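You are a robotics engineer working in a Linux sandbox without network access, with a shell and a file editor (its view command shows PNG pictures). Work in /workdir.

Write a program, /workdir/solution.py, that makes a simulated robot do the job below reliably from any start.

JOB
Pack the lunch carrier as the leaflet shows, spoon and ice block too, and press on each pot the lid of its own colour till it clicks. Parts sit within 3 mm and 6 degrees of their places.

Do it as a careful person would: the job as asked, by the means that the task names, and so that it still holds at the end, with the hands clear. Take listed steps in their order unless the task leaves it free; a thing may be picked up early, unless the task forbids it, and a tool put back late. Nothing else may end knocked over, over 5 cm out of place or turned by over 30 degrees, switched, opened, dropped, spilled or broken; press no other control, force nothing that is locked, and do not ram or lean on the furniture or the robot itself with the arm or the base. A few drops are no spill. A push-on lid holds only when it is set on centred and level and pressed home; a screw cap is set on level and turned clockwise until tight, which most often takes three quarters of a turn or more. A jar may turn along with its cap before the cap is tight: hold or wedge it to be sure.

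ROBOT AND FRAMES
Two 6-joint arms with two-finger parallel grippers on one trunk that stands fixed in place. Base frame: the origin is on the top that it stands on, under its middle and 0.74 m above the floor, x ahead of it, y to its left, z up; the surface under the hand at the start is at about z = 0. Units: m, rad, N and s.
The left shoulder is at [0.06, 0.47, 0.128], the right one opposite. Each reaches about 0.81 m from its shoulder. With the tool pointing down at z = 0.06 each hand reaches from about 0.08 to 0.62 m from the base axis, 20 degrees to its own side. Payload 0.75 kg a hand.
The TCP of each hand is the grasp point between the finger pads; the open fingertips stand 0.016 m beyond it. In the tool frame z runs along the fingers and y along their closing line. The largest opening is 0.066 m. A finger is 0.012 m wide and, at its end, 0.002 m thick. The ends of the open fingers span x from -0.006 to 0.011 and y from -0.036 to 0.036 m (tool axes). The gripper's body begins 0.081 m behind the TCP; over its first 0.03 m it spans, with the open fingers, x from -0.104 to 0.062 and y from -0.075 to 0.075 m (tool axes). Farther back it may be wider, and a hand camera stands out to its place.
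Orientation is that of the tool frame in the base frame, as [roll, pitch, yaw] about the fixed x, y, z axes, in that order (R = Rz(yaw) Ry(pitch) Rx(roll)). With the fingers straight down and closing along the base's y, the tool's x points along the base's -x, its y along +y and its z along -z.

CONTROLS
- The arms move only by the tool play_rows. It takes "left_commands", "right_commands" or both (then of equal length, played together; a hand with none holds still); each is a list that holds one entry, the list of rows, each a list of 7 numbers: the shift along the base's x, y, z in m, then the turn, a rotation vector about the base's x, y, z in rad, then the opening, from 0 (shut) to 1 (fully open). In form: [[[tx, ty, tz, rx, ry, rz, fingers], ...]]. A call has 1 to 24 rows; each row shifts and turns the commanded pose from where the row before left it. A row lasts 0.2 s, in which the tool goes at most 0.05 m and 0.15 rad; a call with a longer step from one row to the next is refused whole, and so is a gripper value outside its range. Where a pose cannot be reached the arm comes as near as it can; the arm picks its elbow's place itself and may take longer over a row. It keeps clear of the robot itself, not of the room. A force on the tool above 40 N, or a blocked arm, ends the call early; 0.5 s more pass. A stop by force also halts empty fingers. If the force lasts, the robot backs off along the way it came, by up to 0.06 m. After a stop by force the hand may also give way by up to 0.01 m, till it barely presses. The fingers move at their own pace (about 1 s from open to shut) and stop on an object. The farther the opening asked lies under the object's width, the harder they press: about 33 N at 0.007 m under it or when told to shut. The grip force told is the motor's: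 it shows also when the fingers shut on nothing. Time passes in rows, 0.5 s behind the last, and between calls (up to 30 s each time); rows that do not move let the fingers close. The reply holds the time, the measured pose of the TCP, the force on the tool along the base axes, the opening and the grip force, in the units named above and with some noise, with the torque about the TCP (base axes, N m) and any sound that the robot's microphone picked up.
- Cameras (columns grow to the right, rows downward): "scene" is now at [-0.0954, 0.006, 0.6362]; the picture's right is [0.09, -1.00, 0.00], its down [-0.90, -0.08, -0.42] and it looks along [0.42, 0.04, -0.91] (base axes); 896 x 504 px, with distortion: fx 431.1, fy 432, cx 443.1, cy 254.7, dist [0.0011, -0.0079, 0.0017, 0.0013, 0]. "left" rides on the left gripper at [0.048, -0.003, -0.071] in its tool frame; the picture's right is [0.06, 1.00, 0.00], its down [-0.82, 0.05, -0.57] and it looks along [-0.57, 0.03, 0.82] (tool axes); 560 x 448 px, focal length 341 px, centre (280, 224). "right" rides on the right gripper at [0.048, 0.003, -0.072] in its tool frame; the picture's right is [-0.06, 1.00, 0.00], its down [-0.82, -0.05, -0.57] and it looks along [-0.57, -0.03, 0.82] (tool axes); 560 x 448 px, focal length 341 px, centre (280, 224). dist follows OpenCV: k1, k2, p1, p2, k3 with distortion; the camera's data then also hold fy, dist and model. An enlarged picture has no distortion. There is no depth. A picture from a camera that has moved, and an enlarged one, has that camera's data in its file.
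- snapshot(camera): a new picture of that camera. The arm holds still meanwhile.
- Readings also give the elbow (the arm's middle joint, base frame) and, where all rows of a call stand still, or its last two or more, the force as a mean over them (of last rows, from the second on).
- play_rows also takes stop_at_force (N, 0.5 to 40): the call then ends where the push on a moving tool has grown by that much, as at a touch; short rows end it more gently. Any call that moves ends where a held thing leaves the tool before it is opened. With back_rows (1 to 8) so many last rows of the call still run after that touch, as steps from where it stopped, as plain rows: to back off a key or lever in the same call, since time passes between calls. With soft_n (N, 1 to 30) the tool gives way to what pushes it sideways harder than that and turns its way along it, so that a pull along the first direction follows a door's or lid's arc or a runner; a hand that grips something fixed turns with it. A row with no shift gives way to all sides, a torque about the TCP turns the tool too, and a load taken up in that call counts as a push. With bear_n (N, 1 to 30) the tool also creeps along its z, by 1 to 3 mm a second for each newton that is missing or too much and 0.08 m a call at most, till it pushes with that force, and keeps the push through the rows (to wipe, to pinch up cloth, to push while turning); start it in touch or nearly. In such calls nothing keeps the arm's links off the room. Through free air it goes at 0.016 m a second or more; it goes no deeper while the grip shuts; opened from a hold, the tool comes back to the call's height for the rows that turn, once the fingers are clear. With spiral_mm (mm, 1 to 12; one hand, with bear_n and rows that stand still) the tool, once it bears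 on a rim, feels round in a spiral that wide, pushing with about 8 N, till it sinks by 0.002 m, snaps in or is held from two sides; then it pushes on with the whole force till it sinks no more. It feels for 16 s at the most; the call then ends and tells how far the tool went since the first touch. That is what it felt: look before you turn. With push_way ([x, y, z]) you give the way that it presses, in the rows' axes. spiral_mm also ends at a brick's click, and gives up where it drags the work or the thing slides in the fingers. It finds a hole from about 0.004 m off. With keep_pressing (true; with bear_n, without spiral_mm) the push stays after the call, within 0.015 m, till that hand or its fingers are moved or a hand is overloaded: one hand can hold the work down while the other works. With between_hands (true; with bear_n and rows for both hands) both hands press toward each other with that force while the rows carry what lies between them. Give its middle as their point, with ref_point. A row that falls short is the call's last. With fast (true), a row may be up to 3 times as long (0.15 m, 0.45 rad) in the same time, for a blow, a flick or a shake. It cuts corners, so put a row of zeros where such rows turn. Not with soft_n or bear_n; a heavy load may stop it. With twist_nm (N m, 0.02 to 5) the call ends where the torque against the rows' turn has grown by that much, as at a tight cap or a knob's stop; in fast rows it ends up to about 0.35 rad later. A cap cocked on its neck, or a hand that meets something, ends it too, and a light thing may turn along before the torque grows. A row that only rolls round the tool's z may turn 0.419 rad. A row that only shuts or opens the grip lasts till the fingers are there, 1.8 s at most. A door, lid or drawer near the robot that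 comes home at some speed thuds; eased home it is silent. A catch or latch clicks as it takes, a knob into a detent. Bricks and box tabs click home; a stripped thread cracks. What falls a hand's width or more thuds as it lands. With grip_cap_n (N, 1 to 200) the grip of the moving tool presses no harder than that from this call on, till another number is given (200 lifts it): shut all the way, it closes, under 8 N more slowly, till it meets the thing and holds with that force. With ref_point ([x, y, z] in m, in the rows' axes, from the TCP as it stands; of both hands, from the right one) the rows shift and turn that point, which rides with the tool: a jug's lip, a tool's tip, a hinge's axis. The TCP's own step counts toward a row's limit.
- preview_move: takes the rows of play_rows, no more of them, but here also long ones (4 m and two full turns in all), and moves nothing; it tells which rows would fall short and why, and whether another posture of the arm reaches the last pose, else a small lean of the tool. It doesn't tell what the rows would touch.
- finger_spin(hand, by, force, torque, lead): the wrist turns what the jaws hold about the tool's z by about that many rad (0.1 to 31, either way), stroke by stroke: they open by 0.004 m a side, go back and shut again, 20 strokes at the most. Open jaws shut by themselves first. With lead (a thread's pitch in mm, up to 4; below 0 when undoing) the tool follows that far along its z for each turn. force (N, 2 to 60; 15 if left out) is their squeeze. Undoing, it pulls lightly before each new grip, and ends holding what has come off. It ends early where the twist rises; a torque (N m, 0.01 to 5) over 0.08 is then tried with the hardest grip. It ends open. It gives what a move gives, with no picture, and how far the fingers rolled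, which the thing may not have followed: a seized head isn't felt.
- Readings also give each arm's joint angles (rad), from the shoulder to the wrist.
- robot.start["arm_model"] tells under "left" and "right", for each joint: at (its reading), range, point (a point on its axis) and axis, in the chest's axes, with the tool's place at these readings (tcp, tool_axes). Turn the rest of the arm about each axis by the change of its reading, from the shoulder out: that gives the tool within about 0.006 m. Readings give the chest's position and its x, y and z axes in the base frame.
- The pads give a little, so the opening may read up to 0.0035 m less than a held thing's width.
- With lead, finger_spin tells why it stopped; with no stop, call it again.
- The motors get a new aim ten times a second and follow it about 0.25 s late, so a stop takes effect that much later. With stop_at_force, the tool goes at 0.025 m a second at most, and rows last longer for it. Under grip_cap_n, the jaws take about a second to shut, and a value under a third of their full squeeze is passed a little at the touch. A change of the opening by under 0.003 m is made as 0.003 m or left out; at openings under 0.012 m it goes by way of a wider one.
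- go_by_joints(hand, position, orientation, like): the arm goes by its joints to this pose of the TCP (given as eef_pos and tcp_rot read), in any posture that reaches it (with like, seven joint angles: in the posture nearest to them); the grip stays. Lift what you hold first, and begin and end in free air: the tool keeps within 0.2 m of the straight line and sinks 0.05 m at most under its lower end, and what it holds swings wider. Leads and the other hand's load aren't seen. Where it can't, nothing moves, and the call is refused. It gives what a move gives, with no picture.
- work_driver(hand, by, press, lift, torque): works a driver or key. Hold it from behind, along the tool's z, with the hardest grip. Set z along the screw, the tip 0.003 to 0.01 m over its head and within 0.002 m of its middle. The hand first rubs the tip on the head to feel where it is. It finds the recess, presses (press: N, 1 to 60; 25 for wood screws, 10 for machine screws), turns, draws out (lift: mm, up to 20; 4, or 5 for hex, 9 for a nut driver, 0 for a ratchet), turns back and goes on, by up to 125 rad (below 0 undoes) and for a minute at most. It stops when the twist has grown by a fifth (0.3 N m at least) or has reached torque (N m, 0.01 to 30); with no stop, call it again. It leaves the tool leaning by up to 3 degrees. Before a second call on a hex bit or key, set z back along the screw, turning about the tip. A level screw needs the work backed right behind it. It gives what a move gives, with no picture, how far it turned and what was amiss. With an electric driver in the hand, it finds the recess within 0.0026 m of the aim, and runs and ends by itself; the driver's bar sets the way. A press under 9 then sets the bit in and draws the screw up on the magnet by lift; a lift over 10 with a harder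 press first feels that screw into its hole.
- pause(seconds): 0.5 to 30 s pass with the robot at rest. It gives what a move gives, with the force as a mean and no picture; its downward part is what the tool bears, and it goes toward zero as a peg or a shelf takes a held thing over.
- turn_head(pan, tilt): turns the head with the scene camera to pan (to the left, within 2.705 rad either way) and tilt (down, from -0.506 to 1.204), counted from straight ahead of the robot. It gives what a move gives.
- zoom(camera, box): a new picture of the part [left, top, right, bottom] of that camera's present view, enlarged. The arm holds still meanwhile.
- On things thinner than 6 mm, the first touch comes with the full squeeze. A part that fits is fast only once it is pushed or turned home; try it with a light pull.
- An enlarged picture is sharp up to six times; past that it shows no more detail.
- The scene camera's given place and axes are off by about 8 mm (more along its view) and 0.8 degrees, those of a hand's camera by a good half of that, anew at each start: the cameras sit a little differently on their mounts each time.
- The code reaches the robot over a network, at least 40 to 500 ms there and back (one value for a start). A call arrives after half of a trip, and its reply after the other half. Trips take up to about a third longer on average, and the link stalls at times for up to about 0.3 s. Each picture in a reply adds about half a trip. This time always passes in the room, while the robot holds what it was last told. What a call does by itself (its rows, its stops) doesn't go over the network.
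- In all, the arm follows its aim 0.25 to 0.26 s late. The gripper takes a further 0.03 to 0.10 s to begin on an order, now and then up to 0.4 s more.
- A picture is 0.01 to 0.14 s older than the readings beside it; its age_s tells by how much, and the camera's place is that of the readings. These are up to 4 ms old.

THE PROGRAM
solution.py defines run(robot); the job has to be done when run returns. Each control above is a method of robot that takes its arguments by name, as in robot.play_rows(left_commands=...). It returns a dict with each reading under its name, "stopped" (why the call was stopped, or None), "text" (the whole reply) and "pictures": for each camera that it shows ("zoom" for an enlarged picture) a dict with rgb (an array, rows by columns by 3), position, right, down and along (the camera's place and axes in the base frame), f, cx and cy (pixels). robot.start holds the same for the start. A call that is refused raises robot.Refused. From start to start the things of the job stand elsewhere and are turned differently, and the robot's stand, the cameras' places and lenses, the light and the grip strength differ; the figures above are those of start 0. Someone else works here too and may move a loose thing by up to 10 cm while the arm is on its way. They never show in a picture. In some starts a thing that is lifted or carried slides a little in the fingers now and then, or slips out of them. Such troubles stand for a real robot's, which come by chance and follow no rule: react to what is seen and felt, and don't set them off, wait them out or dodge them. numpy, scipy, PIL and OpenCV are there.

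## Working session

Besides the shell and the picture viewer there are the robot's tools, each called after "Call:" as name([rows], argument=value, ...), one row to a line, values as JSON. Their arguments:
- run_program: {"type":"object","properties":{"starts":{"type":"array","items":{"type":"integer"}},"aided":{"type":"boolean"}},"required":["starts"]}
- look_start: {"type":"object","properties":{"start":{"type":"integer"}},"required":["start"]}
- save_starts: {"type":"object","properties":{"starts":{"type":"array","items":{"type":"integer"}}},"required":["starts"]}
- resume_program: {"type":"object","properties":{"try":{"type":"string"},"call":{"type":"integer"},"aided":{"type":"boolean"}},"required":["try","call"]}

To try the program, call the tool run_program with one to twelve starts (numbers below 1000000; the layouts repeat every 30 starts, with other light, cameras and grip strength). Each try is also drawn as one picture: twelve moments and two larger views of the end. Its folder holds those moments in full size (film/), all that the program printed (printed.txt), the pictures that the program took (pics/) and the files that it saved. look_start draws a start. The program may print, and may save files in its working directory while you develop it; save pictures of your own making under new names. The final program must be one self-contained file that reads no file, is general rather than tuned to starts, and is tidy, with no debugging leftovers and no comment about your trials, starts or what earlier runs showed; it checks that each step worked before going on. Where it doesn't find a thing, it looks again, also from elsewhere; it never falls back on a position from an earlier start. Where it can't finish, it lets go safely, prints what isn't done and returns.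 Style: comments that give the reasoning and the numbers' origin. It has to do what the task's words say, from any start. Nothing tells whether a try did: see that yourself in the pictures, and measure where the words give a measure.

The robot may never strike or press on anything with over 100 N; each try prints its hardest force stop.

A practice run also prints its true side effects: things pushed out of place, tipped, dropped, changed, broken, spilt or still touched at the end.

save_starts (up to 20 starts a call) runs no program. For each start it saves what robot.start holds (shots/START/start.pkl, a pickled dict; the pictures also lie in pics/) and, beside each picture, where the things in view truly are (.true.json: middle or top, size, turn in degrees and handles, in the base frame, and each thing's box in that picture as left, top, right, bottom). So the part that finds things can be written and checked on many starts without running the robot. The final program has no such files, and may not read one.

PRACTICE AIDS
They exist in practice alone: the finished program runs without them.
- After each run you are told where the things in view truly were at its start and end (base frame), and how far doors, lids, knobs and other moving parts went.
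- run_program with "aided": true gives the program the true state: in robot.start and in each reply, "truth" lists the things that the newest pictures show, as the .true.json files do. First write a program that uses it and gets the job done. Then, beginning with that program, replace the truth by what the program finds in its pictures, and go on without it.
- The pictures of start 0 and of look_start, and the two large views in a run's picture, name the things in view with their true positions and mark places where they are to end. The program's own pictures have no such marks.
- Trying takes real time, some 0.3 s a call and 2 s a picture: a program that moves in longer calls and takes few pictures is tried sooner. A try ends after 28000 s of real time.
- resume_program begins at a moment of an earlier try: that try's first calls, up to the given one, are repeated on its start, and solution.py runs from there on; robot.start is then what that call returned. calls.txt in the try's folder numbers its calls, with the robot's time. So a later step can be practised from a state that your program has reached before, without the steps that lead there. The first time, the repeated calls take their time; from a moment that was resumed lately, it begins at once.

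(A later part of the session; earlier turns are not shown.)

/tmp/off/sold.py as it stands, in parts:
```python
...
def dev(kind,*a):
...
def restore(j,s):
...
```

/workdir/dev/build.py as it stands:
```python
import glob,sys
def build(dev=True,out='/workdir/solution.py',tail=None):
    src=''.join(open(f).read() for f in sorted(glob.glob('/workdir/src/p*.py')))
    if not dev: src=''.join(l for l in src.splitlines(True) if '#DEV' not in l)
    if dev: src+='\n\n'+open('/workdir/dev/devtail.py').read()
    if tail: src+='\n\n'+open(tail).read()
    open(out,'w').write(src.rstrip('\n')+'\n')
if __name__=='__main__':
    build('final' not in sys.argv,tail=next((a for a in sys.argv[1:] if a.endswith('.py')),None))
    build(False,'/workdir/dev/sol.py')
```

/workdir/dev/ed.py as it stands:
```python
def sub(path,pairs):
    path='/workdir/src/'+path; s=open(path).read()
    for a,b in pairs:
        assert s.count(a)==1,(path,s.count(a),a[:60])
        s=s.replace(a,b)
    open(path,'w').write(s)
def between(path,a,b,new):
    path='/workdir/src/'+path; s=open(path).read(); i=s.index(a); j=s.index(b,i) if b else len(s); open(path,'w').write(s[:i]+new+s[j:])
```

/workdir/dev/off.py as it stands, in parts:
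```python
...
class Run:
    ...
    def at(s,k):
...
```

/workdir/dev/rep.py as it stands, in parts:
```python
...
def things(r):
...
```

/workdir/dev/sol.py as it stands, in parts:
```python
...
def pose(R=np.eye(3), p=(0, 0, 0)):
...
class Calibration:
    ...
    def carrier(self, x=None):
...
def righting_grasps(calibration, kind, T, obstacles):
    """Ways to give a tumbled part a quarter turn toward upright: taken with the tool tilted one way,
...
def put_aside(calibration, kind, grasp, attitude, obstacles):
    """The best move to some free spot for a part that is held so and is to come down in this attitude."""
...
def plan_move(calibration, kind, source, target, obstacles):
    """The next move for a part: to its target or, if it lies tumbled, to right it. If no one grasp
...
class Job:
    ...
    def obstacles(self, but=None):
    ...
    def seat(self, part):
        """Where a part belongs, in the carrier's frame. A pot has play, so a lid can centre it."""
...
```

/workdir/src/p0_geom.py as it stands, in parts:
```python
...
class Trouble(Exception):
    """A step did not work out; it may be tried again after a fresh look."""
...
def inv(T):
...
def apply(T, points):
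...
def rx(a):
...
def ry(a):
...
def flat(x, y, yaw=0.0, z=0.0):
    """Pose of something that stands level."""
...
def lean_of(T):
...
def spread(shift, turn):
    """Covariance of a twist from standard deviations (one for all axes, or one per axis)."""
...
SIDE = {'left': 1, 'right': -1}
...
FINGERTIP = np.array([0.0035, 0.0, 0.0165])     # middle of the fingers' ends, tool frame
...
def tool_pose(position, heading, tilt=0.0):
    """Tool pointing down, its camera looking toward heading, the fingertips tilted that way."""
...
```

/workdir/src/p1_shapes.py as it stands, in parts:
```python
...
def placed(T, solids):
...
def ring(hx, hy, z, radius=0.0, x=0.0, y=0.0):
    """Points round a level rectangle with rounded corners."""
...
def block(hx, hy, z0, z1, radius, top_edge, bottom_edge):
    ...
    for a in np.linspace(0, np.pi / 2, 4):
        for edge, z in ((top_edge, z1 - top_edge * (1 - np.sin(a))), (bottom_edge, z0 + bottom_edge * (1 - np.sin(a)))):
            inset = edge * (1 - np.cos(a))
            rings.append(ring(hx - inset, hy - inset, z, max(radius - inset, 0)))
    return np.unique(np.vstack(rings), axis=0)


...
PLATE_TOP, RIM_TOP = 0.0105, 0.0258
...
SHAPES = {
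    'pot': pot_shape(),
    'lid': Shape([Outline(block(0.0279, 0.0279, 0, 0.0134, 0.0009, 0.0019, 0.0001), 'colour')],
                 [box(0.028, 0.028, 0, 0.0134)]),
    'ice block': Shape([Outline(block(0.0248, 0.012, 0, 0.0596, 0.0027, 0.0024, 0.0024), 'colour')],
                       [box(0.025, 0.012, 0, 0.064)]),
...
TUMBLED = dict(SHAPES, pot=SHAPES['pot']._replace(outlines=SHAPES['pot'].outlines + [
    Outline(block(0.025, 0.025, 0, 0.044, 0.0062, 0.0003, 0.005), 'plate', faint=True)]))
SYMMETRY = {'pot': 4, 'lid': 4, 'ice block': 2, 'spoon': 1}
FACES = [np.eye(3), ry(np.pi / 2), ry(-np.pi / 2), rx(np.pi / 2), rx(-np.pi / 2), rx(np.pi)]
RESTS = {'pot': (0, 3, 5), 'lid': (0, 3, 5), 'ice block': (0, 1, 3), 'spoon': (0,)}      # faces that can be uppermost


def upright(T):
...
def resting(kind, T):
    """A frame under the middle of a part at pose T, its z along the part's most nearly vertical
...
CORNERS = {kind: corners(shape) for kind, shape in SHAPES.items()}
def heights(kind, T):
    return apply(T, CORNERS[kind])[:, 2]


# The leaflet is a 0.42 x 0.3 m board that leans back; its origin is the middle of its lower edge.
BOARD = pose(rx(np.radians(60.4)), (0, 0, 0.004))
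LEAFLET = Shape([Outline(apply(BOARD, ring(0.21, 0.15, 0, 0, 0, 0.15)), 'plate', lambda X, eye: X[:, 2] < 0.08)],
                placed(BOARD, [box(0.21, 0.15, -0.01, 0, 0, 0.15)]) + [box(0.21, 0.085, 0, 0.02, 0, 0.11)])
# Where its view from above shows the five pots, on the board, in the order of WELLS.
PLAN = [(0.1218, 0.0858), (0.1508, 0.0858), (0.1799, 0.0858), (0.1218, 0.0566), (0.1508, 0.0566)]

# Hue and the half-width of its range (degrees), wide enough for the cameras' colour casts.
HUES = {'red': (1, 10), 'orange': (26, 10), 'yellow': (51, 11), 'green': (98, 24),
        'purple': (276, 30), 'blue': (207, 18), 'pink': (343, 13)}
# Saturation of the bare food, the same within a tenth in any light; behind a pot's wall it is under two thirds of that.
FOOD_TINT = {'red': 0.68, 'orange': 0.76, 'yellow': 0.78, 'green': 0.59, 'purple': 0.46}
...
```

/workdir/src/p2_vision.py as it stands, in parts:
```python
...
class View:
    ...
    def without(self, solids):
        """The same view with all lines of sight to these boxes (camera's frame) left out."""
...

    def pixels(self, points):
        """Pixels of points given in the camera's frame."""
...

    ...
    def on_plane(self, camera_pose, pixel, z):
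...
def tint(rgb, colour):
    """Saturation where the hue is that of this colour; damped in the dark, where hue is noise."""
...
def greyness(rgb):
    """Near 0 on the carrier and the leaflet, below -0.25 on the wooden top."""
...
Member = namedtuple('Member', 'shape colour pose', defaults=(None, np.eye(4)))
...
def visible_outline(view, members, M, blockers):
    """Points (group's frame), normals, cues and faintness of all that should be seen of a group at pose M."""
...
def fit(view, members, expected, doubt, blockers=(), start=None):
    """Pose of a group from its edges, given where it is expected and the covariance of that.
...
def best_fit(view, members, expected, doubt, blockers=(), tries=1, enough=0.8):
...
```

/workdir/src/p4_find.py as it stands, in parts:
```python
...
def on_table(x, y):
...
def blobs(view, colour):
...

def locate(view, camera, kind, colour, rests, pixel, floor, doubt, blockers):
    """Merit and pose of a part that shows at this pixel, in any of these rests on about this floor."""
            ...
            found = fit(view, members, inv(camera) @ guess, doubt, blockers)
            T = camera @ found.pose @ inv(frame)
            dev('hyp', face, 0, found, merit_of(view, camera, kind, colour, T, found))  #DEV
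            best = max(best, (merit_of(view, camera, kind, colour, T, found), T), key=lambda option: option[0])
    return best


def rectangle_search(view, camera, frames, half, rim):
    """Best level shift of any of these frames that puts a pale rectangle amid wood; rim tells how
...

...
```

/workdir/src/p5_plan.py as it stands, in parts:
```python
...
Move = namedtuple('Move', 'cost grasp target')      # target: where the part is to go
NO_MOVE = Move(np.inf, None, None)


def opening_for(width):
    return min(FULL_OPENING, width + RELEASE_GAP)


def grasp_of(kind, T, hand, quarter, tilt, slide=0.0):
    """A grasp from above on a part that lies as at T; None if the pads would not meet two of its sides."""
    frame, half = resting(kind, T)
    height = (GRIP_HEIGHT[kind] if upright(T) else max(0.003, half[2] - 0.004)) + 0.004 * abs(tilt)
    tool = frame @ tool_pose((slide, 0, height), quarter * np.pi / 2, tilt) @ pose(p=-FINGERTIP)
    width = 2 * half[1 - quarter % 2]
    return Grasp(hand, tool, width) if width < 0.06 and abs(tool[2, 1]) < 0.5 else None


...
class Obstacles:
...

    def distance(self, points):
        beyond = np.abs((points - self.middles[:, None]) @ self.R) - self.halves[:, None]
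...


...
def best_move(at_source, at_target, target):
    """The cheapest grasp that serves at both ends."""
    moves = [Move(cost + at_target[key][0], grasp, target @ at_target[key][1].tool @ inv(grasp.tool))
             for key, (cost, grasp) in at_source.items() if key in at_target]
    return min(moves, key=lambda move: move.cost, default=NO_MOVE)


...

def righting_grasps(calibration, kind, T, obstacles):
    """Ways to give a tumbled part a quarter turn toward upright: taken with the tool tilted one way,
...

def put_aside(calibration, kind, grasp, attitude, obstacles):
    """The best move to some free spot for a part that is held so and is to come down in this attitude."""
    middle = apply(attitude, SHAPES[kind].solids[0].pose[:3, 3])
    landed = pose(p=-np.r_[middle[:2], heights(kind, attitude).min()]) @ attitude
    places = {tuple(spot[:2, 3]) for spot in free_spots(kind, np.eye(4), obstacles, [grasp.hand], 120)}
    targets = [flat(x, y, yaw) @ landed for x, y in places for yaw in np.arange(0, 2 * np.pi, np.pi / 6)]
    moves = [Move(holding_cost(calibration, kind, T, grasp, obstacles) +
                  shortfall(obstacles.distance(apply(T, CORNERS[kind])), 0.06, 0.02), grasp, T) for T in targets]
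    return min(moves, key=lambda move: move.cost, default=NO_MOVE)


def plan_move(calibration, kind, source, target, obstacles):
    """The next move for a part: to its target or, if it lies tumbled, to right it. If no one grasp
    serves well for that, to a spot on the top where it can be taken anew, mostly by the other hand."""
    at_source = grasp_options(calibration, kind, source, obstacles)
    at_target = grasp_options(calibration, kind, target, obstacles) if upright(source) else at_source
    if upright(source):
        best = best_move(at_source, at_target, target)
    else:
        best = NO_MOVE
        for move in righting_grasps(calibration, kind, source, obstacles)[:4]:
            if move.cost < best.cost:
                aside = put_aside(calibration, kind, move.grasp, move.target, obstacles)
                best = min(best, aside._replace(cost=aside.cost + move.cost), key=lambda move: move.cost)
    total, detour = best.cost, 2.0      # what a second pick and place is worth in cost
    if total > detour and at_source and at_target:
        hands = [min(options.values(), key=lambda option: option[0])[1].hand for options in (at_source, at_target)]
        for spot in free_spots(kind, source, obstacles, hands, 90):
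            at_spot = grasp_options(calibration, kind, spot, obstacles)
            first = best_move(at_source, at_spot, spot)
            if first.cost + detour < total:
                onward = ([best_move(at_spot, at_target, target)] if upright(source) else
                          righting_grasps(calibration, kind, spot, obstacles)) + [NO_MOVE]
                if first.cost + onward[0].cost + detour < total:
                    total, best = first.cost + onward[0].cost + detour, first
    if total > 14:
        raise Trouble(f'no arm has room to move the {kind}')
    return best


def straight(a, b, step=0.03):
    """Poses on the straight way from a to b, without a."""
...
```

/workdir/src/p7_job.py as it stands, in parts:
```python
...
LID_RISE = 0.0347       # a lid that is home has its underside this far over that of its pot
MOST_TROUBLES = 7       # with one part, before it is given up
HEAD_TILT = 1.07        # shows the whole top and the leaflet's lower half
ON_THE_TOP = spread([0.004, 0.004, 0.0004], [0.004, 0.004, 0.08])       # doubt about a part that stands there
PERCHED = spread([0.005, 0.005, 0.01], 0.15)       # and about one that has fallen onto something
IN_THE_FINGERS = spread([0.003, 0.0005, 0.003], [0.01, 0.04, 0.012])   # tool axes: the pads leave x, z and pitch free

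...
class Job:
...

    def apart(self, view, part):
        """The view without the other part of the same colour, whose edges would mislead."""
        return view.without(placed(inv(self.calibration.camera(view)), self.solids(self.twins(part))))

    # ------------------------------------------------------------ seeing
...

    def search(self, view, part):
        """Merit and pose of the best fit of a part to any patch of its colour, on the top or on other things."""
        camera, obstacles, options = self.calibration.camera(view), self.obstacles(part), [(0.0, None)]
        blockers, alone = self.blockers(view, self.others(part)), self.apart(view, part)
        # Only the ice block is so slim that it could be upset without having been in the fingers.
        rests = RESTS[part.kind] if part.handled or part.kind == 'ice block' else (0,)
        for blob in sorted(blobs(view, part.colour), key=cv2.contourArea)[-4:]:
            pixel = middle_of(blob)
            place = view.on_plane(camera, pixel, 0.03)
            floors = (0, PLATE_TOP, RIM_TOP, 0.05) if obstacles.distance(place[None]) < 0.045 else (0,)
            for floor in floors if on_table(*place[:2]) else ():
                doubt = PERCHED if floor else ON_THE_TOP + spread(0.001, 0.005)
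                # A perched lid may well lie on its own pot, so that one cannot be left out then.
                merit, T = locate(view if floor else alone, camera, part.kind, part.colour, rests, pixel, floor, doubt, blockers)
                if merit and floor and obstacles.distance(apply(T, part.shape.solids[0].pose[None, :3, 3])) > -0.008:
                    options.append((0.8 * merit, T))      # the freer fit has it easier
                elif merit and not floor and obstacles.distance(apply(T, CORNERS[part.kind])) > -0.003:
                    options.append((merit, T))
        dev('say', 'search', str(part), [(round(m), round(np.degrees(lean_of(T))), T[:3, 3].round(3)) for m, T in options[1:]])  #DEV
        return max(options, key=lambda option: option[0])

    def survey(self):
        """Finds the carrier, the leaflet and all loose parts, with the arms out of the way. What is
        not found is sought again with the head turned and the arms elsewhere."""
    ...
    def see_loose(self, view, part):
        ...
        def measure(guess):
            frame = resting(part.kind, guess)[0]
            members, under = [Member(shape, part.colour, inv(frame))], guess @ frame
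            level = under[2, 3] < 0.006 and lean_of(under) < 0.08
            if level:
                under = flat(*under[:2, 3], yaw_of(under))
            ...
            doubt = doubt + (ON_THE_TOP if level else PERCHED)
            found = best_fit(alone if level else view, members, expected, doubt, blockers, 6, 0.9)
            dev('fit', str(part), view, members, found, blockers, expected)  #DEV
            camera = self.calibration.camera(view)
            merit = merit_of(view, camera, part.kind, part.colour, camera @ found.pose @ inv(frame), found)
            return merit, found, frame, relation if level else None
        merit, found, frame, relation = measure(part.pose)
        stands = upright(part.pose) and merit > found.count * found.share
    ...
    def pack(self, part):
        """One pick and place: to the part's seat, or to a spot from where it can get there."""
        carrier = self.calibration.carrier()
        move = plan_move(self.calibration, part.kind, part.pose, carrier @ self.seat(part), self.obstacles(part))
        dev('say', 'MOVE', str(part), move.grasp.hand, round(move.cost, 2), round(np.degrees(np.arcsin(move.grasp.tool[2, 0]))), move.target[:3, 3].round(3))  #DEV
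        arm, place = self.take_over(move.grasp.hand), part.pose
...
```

```bash
cd /workdir && cat dev/off.py dev/devtail.py; cat src/p6_arm.py
```

```text
"""offline access to logged views with the job's state"""
import sys,os; sys.path.insert(0,'/workdir/dev')
import build; os.makedirs('/tmp/off',exist_ok=True); build.build(True,'/tmp/off/sold.py'); os.chdir('/tmp/off'); sys.path.insert(0,'/tmp/off')
import sold; from sold import *
import pickle,cv2
from show import rundir,files
from mont import mont
class Run:
    def __init__(s,name):
        s.name=name; s.d=rundir(name); s.L=pickle.load(open(s.d+'/log.pkl','rb')); s.fs=files(s.d)
        s.views={e[2]:e for e in s.L if e[0]=='view'}; s.fits={}
        for e in s.L:
            if e[0]=='fit': s.fits.setdefault(e[3],[]).append(e)
        s.calls={e[1]:e for e in s.L if e[0]=='call'}
    def truth(s,k):
        T=s.calls[s.views[k][1]][4].get('truth') or []
        return {t['name']:t for t in (T['things'] if isinstance(T,dict) else T)}
    def at(s,k):
        _,n,pic,cam,meta,width,state=s.views[k]
        class R: start=next((e[2] for e in s.L if e[0]=='start0'),s.L[0][2])
        j=restore(Job(R()),state); sold._PIC[0]=k
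        v=View(cam,dict(meta,rgb=cv2.imread(s.fs[k-1])[...,::-1].copy()),width)
        if cam!='scene': v.hide_fingers(j.calibration.mount(cam))
        sold._LOG.clear(); return j,v
def lastfits(): return [e for e in sold._LOG if e[0]=='fit']
def draw(v,w=420,text=''):
    im=np.uint8(np.clip(v.rgb,0,255))[...,::-1].copy(); sc=w/im.shape[1]; im=cv2.resize(im,None,fx=sc,fy=sc,interpolation=cv2.INTER_AREA); last={e[2]:e for e in lastfits()}
    for j,e in enumerate(last.values()):
        col=[(255,255,0),(255,0,255),(0,255,0)][j%3]
        for p in e[4][::2]:
            if np.abs(p).max()<5000: cv2.circle(im,tuple(np.round(((p+.5)*sc-.5)*16).astype(int)),12,col,-1,cv2.LINE_AA,4)
        if j<4: cv2.putText(im,f'{e[2]} {e[5]:.2f}',(34,14+14*j),0,.42,col,1)
    cv2.putText(im,str(v.pic),(2,14),0,.45,(0,255,255),1); cv2.putText(im,text,(2,im.shape[0]-6),0,.45,(0,255,255),1); return im
def show(ims,cols=4): mont(ims,cols,out='/workdir/dev/a.png')
import pickle as _pk, time as _tm, traceback as _tb, copy as _cp
_LOG=[]; _N=[0]; _TXT=open('dev.txt','w'); _PIC=[0]; _JOB=[None]; _TRUTH={}
np.set_printoptions(suppress=True,linewidth=200)
def _state():
    j=_JOB[0]
    if j is None or not hasattr(j,'parts'): return None
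    s={k:v for k,v in j.__dict__.items() if k not in ('robot','arms','calibration','parts','held','grasp')}
    s['grasp']=tuple(j.grasp) if j.grasp else None; s['held']=j.parts.index(j.held) if j.held else None
    s['parts']=[{k:v for k,v in p.__dict__.items() if k!='shape'} for p in j.parts]; s['x'],s['P']=j.calibration.x,j.calibration.P
    s['arms']={h:{k:v for k,v in a.__dict__.items() if k not in ('robot','calibration')} for h,a in j.arms.items()}
    return _cp.deepcopy(s)
def dev(kind,*a):
    if kind=='say': _TXT.write(f'[{_N[0]}] '+' '.join(str(x) for x in a)+'\n')
    elif kind=='mark': _LOG.append(('mark',_N[0],a[0],_state()))
    elif kind=='move':
        h,dq,miss,n,st,F=a; _LOG.append(('move',_N[0],)+a)
        _TXT.write(f'[{_N[0]}]   mv {h[0]} n{n} dq {np.round(dq*1e3).astype(int)} miss {np.round(miss[:3]*1e3,1)} {np.round(miss[3:]*1e3).astype(int)} F {F} {"STOP" if st else ""}\n')
    elif kind=='fit':
        name,v,mem,f,bl,exp=a; e=untwist(inv(exp)@f.pose)
        P=visible_outline(v,mem,f.pose,list(bl))[0] if f.count else np.zeros((0,3))
        _LOG.append(('fit',_N[0],name,v.pic,v.pixels(apply(f.pose,P)).astype(np.float32),f.share,f.count,f.pose,exp))
        _TXT.write(f'[{_N[0]}]   fit {name} pic{v.pic} {f.share:.2f} n{f.count} d {np.round(e[:3]*1e3,1) if f.count else ""} {np.round(e[3:]*1e3).astype(int) if f.count else ""}\n')
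    _TXT.flush()
_View=View.__init__
def _vi(self,*a,**k):
    _View(self,*a,**k); self.pic=_PIC[0]
    _LOG.append(('view',_N[0],self.pic,self.camera,{x:y for x,y in a[1].items() if x!='rgb'},self.width,_state()))
View.__init__=_vi
_Job=Job.__init__
def _ji(self,*a): _Job(self,*a); _JOB[0]=self
Job.__init__=_ji
def restore(j,s):
    s=_cp.deepcopy(s); j.calibration.x,j.calibration.P=s.pop('x'),s.pop('P'); j.parts=[]
    for d in s.pop('parts'):
        p=Part(d['kind'],d['colour'],d['well']); p.__dict__.update(d); j.parts.append(p)
    h=s.pop('held'); j.held=None if h is None else j.parts[h]; g=s.pop('grasp'); j.grasp=Grasp(*g) if g else None
    for h,d in s.pop('arms').items(): j.arms[h].__dict__.update(d)
    j.__dict__.update(s); return j
class _Robot:
    def __init__(s,r): s.r=r; s.start=r.start; s.Refused=r.Refused; _LOG.append(('start',0,s.strip(r.start)))
    def strip(s,r):
        r=dict(r); r['pictures']={k:{a:b for a,b in v.items() if a!='rgb'} for k,v in r.get('pictures',{}).items()}
        T=r.get('truth') or []
        for t in (T['things'] if isinstance(T,dict) else T):
            now=np.r_[np.array(t['centre'])*1e3,t.get('yaw',0),t.get('tilt',0)]; old=_TRUTH.get(t['name'])
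            if old is not None and np.abs(now-old).max()>.9: _TXT.write(f'[{_N[0]}]   TRUE {t["name"]} {np.round(now).astype(int)}\n')
            _TRUTH[t['name']]=now
        r.pop('truth',None) if not T else None
        return r
    def __getattr__(s,name):
        def f(**k):
            _N[0]+=1; r=getattr(s.r,name)(**k); _PIC[0]+=len(r.get('pictures',{})); _LOG.append(('call',_N[0],name,k,s.strip(r)))
            for l in r['text'].splitlines():
                if not l.startswith(('left','right','clock','chest','head','stops so','truth')) and name=='play_rows': _TXT.write(f'[{_N[0]}]   TEXT {l[:260].replace("; the commanded pose now lies on the row","#").split("#")[0]}\n')
            return r
        return f
_run=run
def run(robot):
    t=_tm.time(); c=_tm.process_time()
    try: _run(_Robot(robot))
    except Exception:
        _TXT.write(_tb.format_exc()); print(_tb.format_exc()[-600:])
    finally:
        _pk.dump(_LOG,open('log.pkl','wb')); _TXT.close(); print('real',round(_tm.time()-t),'cpu',round(_tm.process_time()-c),'pics',_PIC[0])
# ---------------------------------------------------------------- moving an arm

BRISK, STEADY, SLOW = 0.045, 0.012, 0.006      # lengths of a row


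def trailing(hand, q):
    """By how much each joint trails its command, as measured in free air: a sag, which at the shoulder
    grows with the reach, and friction's play, which counts against the way the joint last turned."""
    reach = np.linalg.norm(forward(hand, q)[:2, 3] - shoulder(hand)[:2])
    return (np.array([0, 0.015 - 0.057 * reach, 0.011, 0, -0.023, 0]),
            np.array([0.0023, 0.004 + 0.017 * reach, 0.007, 0.0033, 0.0035, 0.003]))


class Arm:
    """Moves the tool to true poses: it undoes the learnt errors and leads each joint by what it trails."""

    def __init__(self, robot, hand, calibration):
        self.robot, self.hand, self.calibration = robot, hand, calibration
        self.slack = np.zeros(6)        # where in its play each joint is, from -1 to 1
        self.q, self.opening, self.snaps = None, FULL_OPENING, 0
        self.read(robot.start)
        # The camera's given place is a constant step away from where the tool's reading puts it.
        camera = forward(hand, self.q) @ HAND_CAMERA[hand]
        self.picture_offset = robot.start['pictures'][hand]['position'] - camera[:3, 3]

    @property
    def tool(self):
        return self.calibration.true_tool(self.hand, self.q)

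    def read(self, reply):
        roll, pitch, yaw = reply[self.hand + '_tcp_rot']
        self.note_reading(pose(rz(yaw) @ ry(pitch) @ rx(roll), reply[self.hand + '_eef_pos']))
        self.width, self.force = reply[self.hand + '_width'], np.array(reply[self.hand + '_contact_force'])
        self.snaps += any(word in reply.get('heard', '') for word in ('snap', 'click'))

    def note_reading(self, T):
        if self.q is not None:
            self.calibration.moved(self.hand, forward(self.hand, self.q), T)
        self.q = inverse(self.hand, T)

    def look(self):
        picture = dict(self.robot.snapshot(camera=self.hand)['pictures'][self.hand])
        picture['position'] = picture['position'] - self.picture_offset
        view = View(self.hand, picture, self.width)
        view.hide_fingers(self.calibration.mount(self.hand))
        before = self.q
        self.note_reading(view.read_pose @ inv(HAND_CAMERA[self.hand]))     # the joints creep on at rest
        self.slack = np.clip(self.slack + (before - self.q) / trailing(self.hand, self.q)[1], -1, 1)
        return view

    def play(self, rows, **options):
        """Plays rows of shift and turn; tells why they were stopped, if they were."""
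        for first in range(0, len(rows), 24):
            commands = [[*map(float, row), self.opening / FULL_OPENING] for row in rows[first:first + 24]]
            reply = self.robot.play_rows(**{self.hand + '_commands': [commands]}, **options)
            self.read(reply)
            if reply['stopped']:
                return reply['stopped']
        return None

    def command(self, q, slack):
        """The commanded pose under which the joints come to rest at q."""
        sag, play = trailing(self.hand, q)
        return forward(self.hand, q + sag + slack * play)

    def follow(self, way, step, **options):
        """Goes through these poses in rows no longer than step."""
        start, q, slack, rows = self.q, self.q, self.slack, []
        command = self.command(q, slack)
        for T in way:
            ahead = self.calibration.joints_for(self.hand, T)
            slack = slack + (np.sign(ahead - q) - slack) * np.minimum(1, np.abs(ahead - q) / 0.003)
            q = ahead
            for following in straight(command, self.command(q, slack), step):
                rows.append(np.r_[following[:3, 3] - command[:3, 3], rotvec(following[:3, :3] @ command[:3, :3].T)])
                command = following
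        stopped = self.play(rows + [np.zeros(6)], **options)
        if stopped:
            # A stop takes the command back along its way, mostly downward, to where the tool has got.
            command, (sag, play) = self.command(self.q, slack), trailing(self.hand, self.q)
            command[2, 3] = forward(self.hand, self.q)[2, 3]
            slack = (inverse(self.hand, command) - self.q - sag) / play
        elif len(way) <= 2:
            slack = slack + (self.q - start) / 0.002      # over a short way no joint turns back
        self.slack = np.clip(slack, -1, 1)
        dev('move', self.hand, q - self.q, self.miss(way[-1]), len(rows), stopped, self.force)  #DEV
        return stopped

    def go(self, way, step=BRISK):
        """As follow, through free air."""
        stopped = self.follow(way, step)
        if stopped or np.linalg.norm(self.miss(way[-1])[:3]) > 0.04:
            raise Trouble(stopped or f'the {self.hand} arm fell short')

    def go_straight(self, goal, step):
        self.go(straight(self.tool, goal, 0.02), step)

    def feel(self, goal, force):
        """Goes slowly toward a pose till the push grows by this force."""
        self.follow(straight(self.tool, goal, 0.02), SLOW, stop_at_force=force)

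    def lower(self, goal, force):
        """Feels its way down. Friction can feign a touch, so only a harder push that gets nowhere is one."""
        for extra in (0, 0, 3, 6, 6):
            before = self.tool[2, 3]
            self.feel(goal, force + extra)
            if self.miss(goal)[2] > -0.004 or (extra == 6 and before - self.tool[2, 3] < 0.001):
                break

    def seek(self):
        """From a touch on a rim, feels round for the hole and sinks into it."""
        self.play([np.zeros(6)], bear_n=8, spiral_mm=5, push_way=[0, 0, -1])
        self.slack = np.zeros(6)

    def miss(self, goal):
        """Shift and turn, in base axes, that the tool still lacks."""
        tool = self.tool
        return np.r_[goal[:3, 3] - tool[:3, 3], rotvec(goal[:3, :3] @ tool[:3, :3].T)]

    def settle(self, goal, within):
        """Creeps down to a pose till it is within so much sideways. Each correction also sinks a
        little, so that the shoulder, which has the most play, need not turn back."""
        self.go_straight(raised(goal, 0.006), SLOW)
        for _ in range(6):
            miss = self.miss(goal)
            if np.hypot(*miss[:2]) < within and abs(miss[2]) < 0.004 and np.linalg.norm(miss[3:]) < 0.02:
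                break
            self.go_straight(raised(goal, np.clip(-miss[2] - 0.002, -0.001, 0.003)), SLOW)

    def set_opening(self, opening):
        self.opening = opening
        self.play([np.zeros(6)] * 2)
```

```bash
cd /workdir/dev && python show2.py 4 400 026_5:92,94,95,108 026_3:351,353,355,358
```

```text
(no output)
```

```bash
cd /workdir/dev && cat > t_loop.py <<'E'
from off import *
r=Run('026_start3'); e=[e for e in r.L if e[0]=='mark' and e[1]==226][0]
j,v=r.at(59); restore(j,e[3]); p=j.parts[5]; print(p,p.pose.round(2)); ob=j.obstacles(p)
print('shunned',[T[:3,3].round(3) for T in j.shunned])
for m in righting_grasps(j.calibration,'lid',p.pose,ob)[:5]:
    a=put_aside(j.calibration,'lid',m.grasp,m.target,ob); print(round(m.cost,2),m.grasp.hand,round(a.cost,2))
m=plan_move(j.calibration,'lid',p.pose,j.calibration.carrier()@j.seat(p),ob); print(m.cost,m.target.round(2))
for m in righting_grasps(j.calibration,'lid',m.target,ob)[:3]:
    a=put_aside(j.calibration,'lid',m.grasp,m.target,ob); print(round(m.cost,2),m.grasp.hand,round(a.cost,2))
E
python t_loop.py
```

```text
orange lid [[-0.87 -0.   -0.5   0.27]
 [ 0.5  -0.   -0.87  0.16]
 [ 0.   -1.    0.    0.03]
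 [ 0.    0.    0.    1.  ]]
shunned [array([0.317, 0.225, 0.038]), array([ 0.373, -0.014,  0.066])]
0.15 left 3.18
0.25 right 3.18
0.51 left 19.79
0.89 right 19.8
1.03 left 0.22
0.08641854155322193 [[-0.87 -0.   -0.5   0.27]
 [ 0.5  -0.   -0.87  0.16]
 [-0.   -1.    0.    0.03]
 [ 0.    0.    0.    1.  ]]
0.15 left 3.18
0.26 right 3.18
0.51 left 19.79
```

View /workdir/dev/a.png

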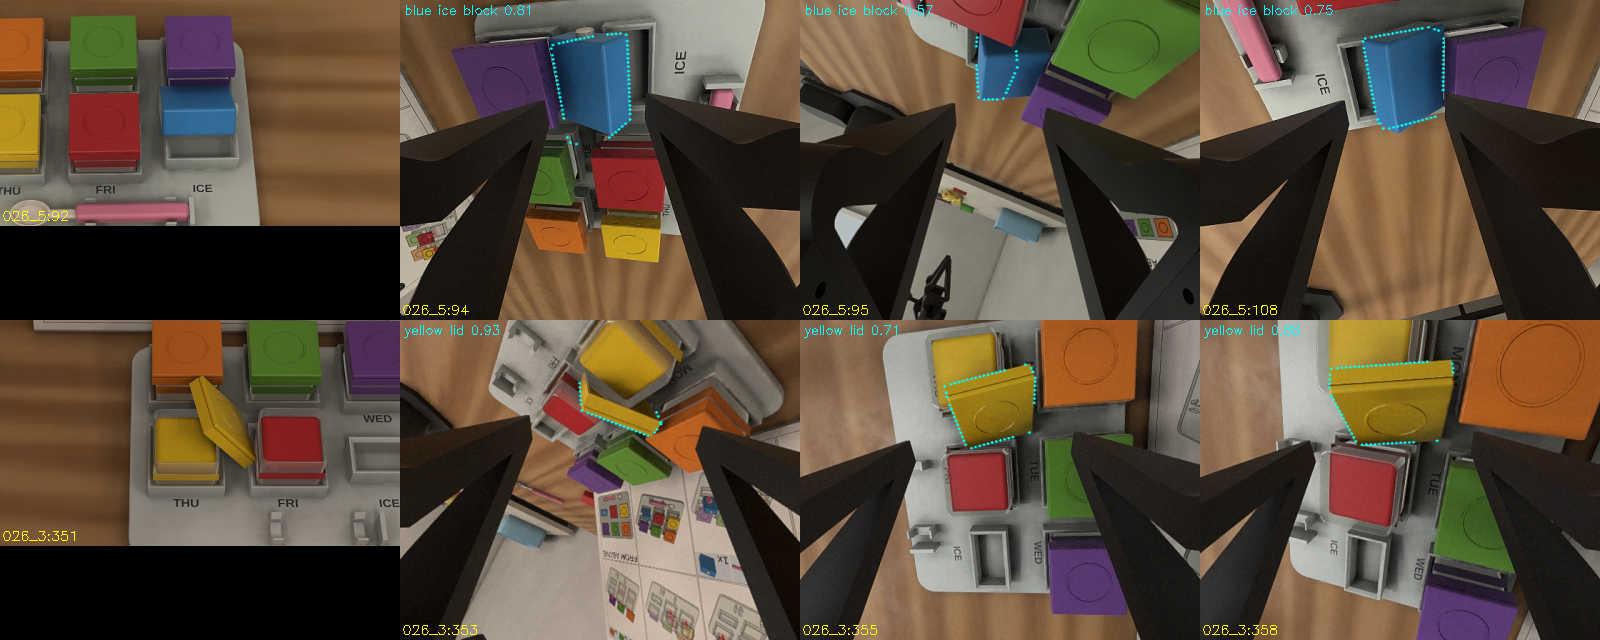

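```bash
cd /workdir && rm -rf /tmp/src_026 && cp -r src /tmp/src_026 && mkdir -p dev/bak && cp -r src dev/bak/src_026 && (cd dev && time python t_search.py 026_start2 026_start5 026_start1 026_start6 026_start7 2>&1 | tail -1) && cat dev/ed.py && sed -n 1,153p src/p0_geom.py | head -70
```

```text
Still running in the background as job /tmp/bash_jobs.1000/a62b55b6e21e (pid 2355).
```

```bash
cd /workdir && cat dev/ed.py && sed -n 1,62p src/p0_geom.py
```

```text
def sub(path,pairs):
    path='/workdir/src/'+path; s=open(path).read()
    for a,b in pairs:
        assert s.count(a)==1,(path,s.count(a),a[:60])
        s=s.replace(a,b)
    open(path,'w').write(s)
def between(path,a,b,new):
    path='/workdir/src/'+path; s=open(path).read(); i=s.index(a); j=s.index(b,i) if b else len(s); open(path,'w').write(s[:i]+new+s[j:])
"""Pack the lunch carrier as its leaflet shows: pots, their lids, the spoon and the ice block.

The arms' readings are off by millimetres and degrees, while a pot has about 1 mm of play in its
well. So everything is measured in pictures: outlines of known shapes are fitted to the edges seen.
The fits to the carrier and to the fingers also feed a Kalman filter that learns each arm's errors.
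Units are m, rad and N. A pose is a 4 x 4 matrix, in the base frame unless its name says otherwise.
"""
from collections import namedtuple
from copy import copy
from itertools import product

import cv2
import numpy as np


class Trouble(Exception):
    """A step did not work out; it may be tried again after a fresh look."""


class Amiss(Trouble):
    """A part is not where the plan has it, but it has just been measured: only the plan must change."""


# ---------------------------------------------------------------- poses

def pose(R=np.eye(3), p=(0, 0, 0)):
    T = np.eye(4)
    T[:3, :3], T[:3, 3] = R, p
    return T


def inv(T):
    return pose(T[:3, :3].T, -T[:3, :3].T @ T[:3, 3])


def apply(T, points):
    return np.asarray(points) @ T[:3, :3].T + T[:3, 3]


def rx(a):
    c, s = np.cos(a), np.sin(a)
    return np.array([[1, 0, 0], [0, c, -s], [0, s, c]])


def ry(a):
    c, s = np.cos(a), np.sin(a)
    return np.array([[c, 0, s], [0, 1, 0], [-s, 0, c]])


def rz(a):
    c, s = np.cos(a), np.sin(a)
    return np.array([[c, -s, 0], [s, c, 0], [0, 0, 1]])


def flat(x, y, yaw=0.0, z=0.0):
    """Pose of something that stands level."""
    return pose(rz(yaw), (x, y, z))


def raised(T, dz):
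    return flat(0, 0, 0, dz) @ T
```

```bash
cd /workdir && python - <<'E'
import sys; sys.path.insert(0,'/workdir/dev')
from ed import *
sub('p1_shapes.py',[
("""RESTS = {'pot': (0, 3, 5), 'lid': (0, 3, 5), 'ice block': (0, 1, 3), 'spoon': (0,)}      # faces that can be uppermost
""","""# How a part can come to lie on the top, upright first; and halfway between, leaning on other things.
RESTS = {'pot': FACES[:3], 'lid': FACES[:3], 'ice block': FACES[:2] + FACES[-1:], 'spoon': FACES[:1]}
LEANS = {'pot': [rx(0.8), rx(2.35)], 'lid': [rx(0.8), rx(2.35)],
         'ice block': [rx(0.8), ry(0.8), rx(0.8) @ ry(np.pi / 2)], 'spoon': []}
"""),
("FACES = [np.eye(3), ry(np.pi / 2), ry(-np.pi / 2), rx(np.pi / 2), rx(-np.pi / 2), rx(np.pi)]",
 "FACES = [np.eye(3), rx(np.pi / 2), rx(np.pi), rx(-np.pi / 2), ry(-np.pi / 2), ry(np.pi / 2)]"),
("""    return apply(T, CORNERS[kind])[:, 2]
""","""    return apply(T, CORNERS[kind])[:, 2]


def landed(kind, R):
    \"\"\"The pose of a part turned by R, with its middle over the origin and its lowest point at height 0.\"\"\"
    middle = R @ SHAPES[kind].solids[0].pose[:3, 3]
    return pose(R, -np.r_[middle[:2], heights(kind, pose(R)).min()])


def perched(kind, T):
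    \"\"\"Whether a part at pose T lies on other things, and not flat on the top.\"\"\"
    under = T @ resting(kind, T)[0]
    return under[2, 3] > 0.006 or lean_of(under) > 0.08
"""),
("""        for edge, z in ((top_edge, z1 - top_edge * (1 - np.sin(a))), (bottom_edge, z0 + bottom_edge * (1 - np.sin(a)))):
            inset = edge * (1 - np.cos(a))
            rings.append(ring(hx - inset, hy - inset, z, max(radius - inset, 0)))
""","""        for edge, z, inward in ((top_edge, z1, -1), (bottom_edge, z0, 1)):
            inset, depth = edge * (1 - np.cos(a)), edge * (1 - np.sin(a))
            rings.append(ring(hx - inset, hy - inset, z + inward * depth, max(radius - inset, 0)))
"""),
("# Saturation of the bare food, the same within a tenth in any light; behind a pot's wall it is under two thirds of that.",
 "# Saturation of the bare food, to a tenth in any light. Behind a pot's wall it is under two thirds of that."),
])
sub('p2_vision.py',[
("""    def pixels(self, points):""","""    def without_edges(self, points):
        \"\"\"The same view with 1.5 mm round these points (camera's frame) left out.\"\"\"
        view = copy(self)
        view.hidden = self.hidden.copy()
        for (column, row), depth in zip(self.pixels(points), points[:, 2]):
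            cv2.circle(view.hidden, (int(column), int(row)), 2 + int(0.0015 * self.f / depth), 1, -1)
        return view

    def pixels(self, points):""")])
between('p4_find.py','def locate(','def rectangle_search(','''def locate(view, camera, kind, colour, attitudes, pixel, floor, doubt, blockers):
    """Merits and poses of fits to a part that shows at this pixel, in about these attitudes on about this floor."""
    fits, levels = [], {colour: tint(view.rgb, colour), 'plate': 2 * greyness(view.rgb)}
    for R in attitudes:
        lying = landed(kind, R)
        members = [Member(TUMBLED[kind], colour, lying)]
        spot = view.on_plane(camera, pixel, floor + heights(kind, lying).max() / 2)
        yaws = np.radians(np.arange(0, 90 if SYMMETRY[kind] == 4 and abs(R[2, 2]) > 0.99 else 360, 10))
        guesses = [slide_onto(view, camera, members, flat(*spot[:2], yaw, floor), levels) for yaw in yaws]
        for _, guess in sorted(guesses, key=lambda guess: -guess[0])[:2 + len(yaws) // 6]:
            found = fit(view, members, inv(camera) @ guess, doubt, blockers)
            T = camera @ found.pose @ lying
            fits.append((merit_of(view, camera, kind, colour, T, found), T))
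            dev('hyp', round(np.degrees(lean_of(pose(R)))), floor, found, *fits[-1])  #DEV
    return [(merit, T) for merit, T in fits if merit]


''')
sub('p5_plan.py',[
("""NO_MOVE = Move(np.inf, None, None)

""","""NO_MOVE = Move(np.inf, None, None)
# In the costs of moves: what a second pick and place is worth; about where the fingers begin to brush
# other things; and where they cannot get in at all.
DETOUR, CRAMPED, HOPELESS = 2.0, 5.0, 14.0


def cheapest(moves):
    return min(moves, key=lambda move: move.cost, default=NO_MOVE)


def dearer(move, extra):
    return move._replace(cost=move.cost + extra)

"""),
("def grasp_of(kind, T, hand, quarter, tilt, slide=0.0):","def grasp_of(kind, T, hand, quarter, tilt, slide=0.0, shallow=False):"),
("""    height = (GRIP_HEIGHT[kind] if upright(T) else max(0.003, half[2] - 0.004)) + 0.004 * abs(tilt)
    tool = frame @ tool_pose((slide, 0, height), quarter * np.pi / 2, tilt) @ pose(p=-FINGERTIP)
""","""    height = GRIP_HEIGHT[kind] if upright(T) else max(0.003, half[2] - 0.004)
    height = max(height, 2 * half[2] - 0.016 if shallow else 0) + 0.004 * abs(tilt)
    tool = frame @ flat(0, 0, quarter * np.pi / 2) @ tool_pose((slide, 0, height), 0, tilt) @ pose(p=-FINGERTIP)
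"""),
("""    moves = [Move(cost + at_target[key][0], grasp, target @ at_target[key][1].tool @ inv(grasp.tool))
             for key, (cost, grasp) in at_source.items() if key in at_target]
    return min(moves, key=lambda move: move.cost, default=NO_MOVE)
""","""    return cheapest(Move(cost + at_target[key][0], grasp, target @ at_target[key][1].tool @ inv(grasp.tool))
                    for key, (cost, grasp) in at_source.items() if key in at_target)
"""),
("""    def distance(self, points):""","""    def bears(self, kind, T):
        \"\"\"How likely it is, from 0 to 1, that a part lies at pose T: resting on something, and not sunk in it.\"\"\"
        points = apply(T, CORNERS[kind])
        gap = min(self.distance(points), points[:, 2].min())
        depth = -self.distance((points + points.mean(axis=0)) / 2)     # lids and wells are hollow: only a core counts
        return np.exp(-(max(0, gap, depth - 0.003) / 0.008) ** 2)

    def distance(self, points):"""),
])
between('p5_plan.py','def righting_grasps(','def straight(','''def put_aside(calibration, kind, grasp, attitude, obstacles):
    """The best move to some free spot for a part that is held so and is to come down in this attitude."""
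    places = {tuple(spot[:2, 3]) for spot in free_spots(kind, np.eye(4), obstacles, [grasp.hand], 120)}
    lying = landed(kind, attitude[:3, :3])
    targets = [flat(x, y, yaw) @ lying for x, y in places for yaw in np.arange(0, 2 * np.pi, np.pi / 6)]
    return cheapest(Move(holding_cost(calibration, kind, T, grasp, obstacles) +
                         shortfall(obstacles.distance(apply(T, CORNERS[kind])), 0.06, 0.02), grasp, T) for T in targets)


def lift_out(calibration, kind, T, obstacles):
    """The best move for a part from among other things to a free spot; it may be taken by an end or by its top."""
    (frame, half), moves, best = resting(kind, T), [], NO_MOVE
    tilts = np.radians(range(-45, 46, 15))
    for hand, quarter, tilt, end, shallow in product(hands_near(T), range(4), tilts, (0, -0.55, 0.55), (False, True)):
        grasp = grasp_of(kind, T, hand, quarter, tilt, end * half[quarter % 2], shallow)
        if grasp:
            # The fingers find most room, and the camera the best view, from straight above.
            forward, _, down = (T @ grasp.tool)[2, :3]
            awkward = 4 * (1 + down) + 2 * max(0, forward) + abs(end) + 0.3 * shallow
            moves.append(Move(holding_cost(calibration, kind, T, grasp, obstacles) + awkward, grasp, None))
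    for move in sorted(moves, key=lambda move: move.cost)[:12]:
        if move.cost < best.cost:
            best = cheapest([best, dearer(put_aside(calibration, kind, move.grasp, inv(frame), obstacles), move.cost)])
    return best


def quarter_turns(calibration, kind, T, obstacles):
    """Moves that turn a part that lies as at T toward upright: taken with the tool tilted one way, it is
    put on a free spot with the tool tilted the other. Their costs leave out the taking."""
    moves = []
    for hand, quarter, way, tilt in product(SIDE, range(4), (-1, 1), np.radians([31, 38, 45, 52])):
        grasp = grasp_of(kind, T, hand, quarter, way * tilt)
        if grasp:
            turned = tool_pose((0, 0, 0), 0, way * (tilt - np.pi / 2)) @ inv(grasp.tool)
            if lean_of(turned) < lean_of(T) - 1:
                # Tilted forward, the camera looks along the top and can hardly tell how far off the part is.
                awkward = 8 * (tilt - np.pi / 4) ** 2 + (way > 0)
                moves.append(dearer(put_aside(calibration, kind, grasp, turned, obstacles), awkward))
    return [move for move in moves if move.cost < HOPELESS]


def plan_move(calibration, kind, source, target, obstacles):
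    """The next move for a part: to its target or, if it lies tumbled, to right it. If no one grasp
    serves well for that, to a spot on the top where it can be taken anew, mostly by the other hand."""
    if perched(kind, source) and not upright(source):
        return lift_out(calibration, kind, source, obstacles)
    at_source = grasp_options(calibration, kind, source, obstacles)
    at_target = grasp_options(calibration, kind, target, obstacles) if upright(source) else at_source
    turns = [] if upright(source) else quarter_turns(calibration, kind, source, obstacles)

    def direct(T, options):
        if upright(T):
            return best_move(options, at_target, target)
        return cheapest(dearer(turn, holding_cost(calibration, kind, T, turn.grasp, obstacles)) for turn in turns)
    best = direct(source, at_source)
    if best.cost > DETOUR and at_source and at_target:
        hands = [min(options.values(), key=lambda option: option[0])[1].hand for options in (at_source, at_target)]
        for spot in free_spots(kind, source, obstacles, hands, 90):
            at_spot = grasp_options(calibration, kind, spot, obstacles)
            first = dearer(best_move(at_source, at_spot, spot), DETOUR)
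            if first.cost < best.cost:
                best = cheapest([best, dearer(first, direct(spot, at_spot).cost)])
    if best.cost > CRAMPED and perched(kind, source):
        best = cheapest([best, dearer(lift_out(calibration, kind, source, obstacles), DETOUR)])
    return best


''')
between('p7_job.py','    def search(self, view, part):','    def survey(self):','''    def search(self, view, part):
        """Merit and pose of the best fit of a part to any patch of its colour, on the top or on other things."""
        camera, obstacles, options = self.calibration.camera(view), self.obstacles(part), [(0.0, None)]
        blockers, kind = self.blockers(view, self.others(part)), part.kind
        # Only the ice block is so slim that it could be upset without having been in the fingers.
        upset = part.handled or kind == 'ice block'
        rests, leans = (RESTS[kind], LEANS[kind]) if upset else (RESTS[kind][:1], [])
        for blob in sorted(blobs(view, part.colour), key=cv2.contourArea)[-4:]:
            pixel = middle_of(blob)
            place = view.on_plane(camera, pixel, 0.03)
            if not on_table(*place[:2]):
                continue
            fits = locate(self.apart(view, part), camera, kind, part.colour, rests, pixel, 0,
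                          ON_THE_TOP + spread(0.001, 0.005), blockers)
            options += [(merit, T) for merit, T in fits if obstacles.distance(apply(T, CORNERS[kind])) > -0.003]
            for floor in (PLATE_TOP, RIM_TOP, 0.05) if obstacles.distance(place[None]) < 0.045 else ():
                fits = locate(self.apart(view, part, False), camera, kind, part.colour, rests + leans, pixel, floor,
                              PERCHED, blockers)
                options += [(FREER_FIT * obstacles.bears(kind, T) * merit, T) for merit, T in fits]
        dev('say', 'search', str(part), [(round(m), round(np.degrees(lean_of(T))), *(T[:3, 3] * 1e3).astype(int).tolist()) for m, T in sorted(options[1:], key=lambda o: -o[0])[:5]])  #DEV
        return max(options, key=lambda option: option[0])

''')
sub('p7_job.py',[
("MOST_TROUBLES = 7 ","MOST_TROUBLES = 9 "),
("""PERCHED = spread([0.005, 0.005, 0.01], 0.15)       # and about one that has fallen onto something
""","""PERCHED = spread([0.005, 0.005, 0.01], 0.2)       # and about one that has fallen onto something
FREER_FIT = 0.8         # with so much doubt a shape fits more easily, so its merit counts less
"""),
("""    def apart(self, view, part):
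        \"\"\"The view without the other part of the same colour, whose edges would mislead.\"\"\"
        return view.without(placed(inv(self.calibration.camera(view)), self.solids(self.twins(part))))
""","""    def apart(self, view, part, wholly=True):
        \"\"\"The view without the other part of the same colour, whose edges would mislead; or without
        only those edges, where the one may lie on the other.\"\"\"
        back = inv(self.calibration.camera(view))
        if wholly:
            return view.without(placed(back, self.solids(self.twins(part))))
        for twin in self.twins(part):
            if self.solids([twin]):
                M = back @ self.pose_of(twin)
                view = view.without_edges(apply(M, visible_outline(view, [Member(twin.shape, twin.colour)], M, [])[0]))
        return view
"""),
("""        blockers, alone = self.blockers(view, self.others(part)), self.apart(view, part)
        shape = TUMBLED""","""        blockers = self.blockers(view, self.others(part))
        shape = TUMBLED"""),
("""            frame = resting(part.kind, guess)[0]
            members, under = [Member(shape, part.colour, inv(frame))], guess @ frame
            level = under[2, 3] < 0.006 and lean_of(under) < 0.08
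""","""            frame, level = resting(part.kind, guess)[0], not perched(part.kind, guess)
            members, under = [Member(shape, part.colour, inv(frame))], guess @ frame
"""),
("best_fit(alone if level else view, members,","best_fit(self.apart(view, part, level), members,"),
("""            merit = merit_of(view, camera, part.kind, part.colour, camera @ found.pose @ inv(frame), found)
            return merit, found, frame, relation if level else None
""","""            T = camera @ found.pose @ inv(frame)
            merit = merit_of(view, camera, part.kind, part.colour, T, found)
            if level:
                return merit, found, frame, relation
            return FREER_FIT * self.obstacles(part).bears(part.kind, T) * merit, found, frame, None
"""),
("""        \"\"\"One pick and place: to the part's seat, or to a spot from where it can get there.\"\"\"
        carrier = self.calibration.carrier()
        move = plan_move(self.calibration, part.kind, part.pose, carrier @ self.seat(part), self.obstacles(part))
""","""        \"\"\"One pick and place: to the part's seat, or to a spot from where it can get there. A loose
        neighbour that leaves the fingers no room is taken out of the way first.\"\"\"
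        carrier, near = self.calibration.carrier(), Obstacles(self.solids([part]), [])
        move = plan_move(self.calibration, part.kind, part.pose, carrier @ self.seat(part), self.obstacles(part))
        for other in self.others(part):
            if move.cost > CRAMPED and other.seated is None and other.pose is not None:
                if near.distance(apply(other.pose, CORNERS[other.kind])) < 0.018:
                    aside = lift_out(self.calibration, other.kind, other.pose, self.obstacles(other))
                    part, move = (other, aside) if aside.cost < move.cost else (part, move)
        if move.cost > HOPELESS:
            raise Trouble(f'no arm has room to move the {part}')
"""),
])
E
cat /tmp/bash_jobs.1000/a62b55b6e21e/stdout | head -3; grep -n "def tool_pose" -A6 src/p0_geom.py; grep -n "^def forward" src/*.py
```

```text
341 bad 28 by tilt {0: 232, 90: 83, 180: 10} time 3.7 15.5
def sub(path,pairs):
    path='/workdir/src/'+path; s=open(path).read()
145:def tool_pose(position, heading, tilt=0.0):
146-    """Tool pointing down, its camera looking toward heading, the fingertips tilted that way."""
147-    return pose(rz(heading) @ ry(-tilt) @ TOOL_DOWN, position)
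148-
149-
150-def heading_of(T):
151-    return np.arctan2(-T[0, 1], T[1, 1])
src/p0_geom.py:128:def forward(hand, q):
```

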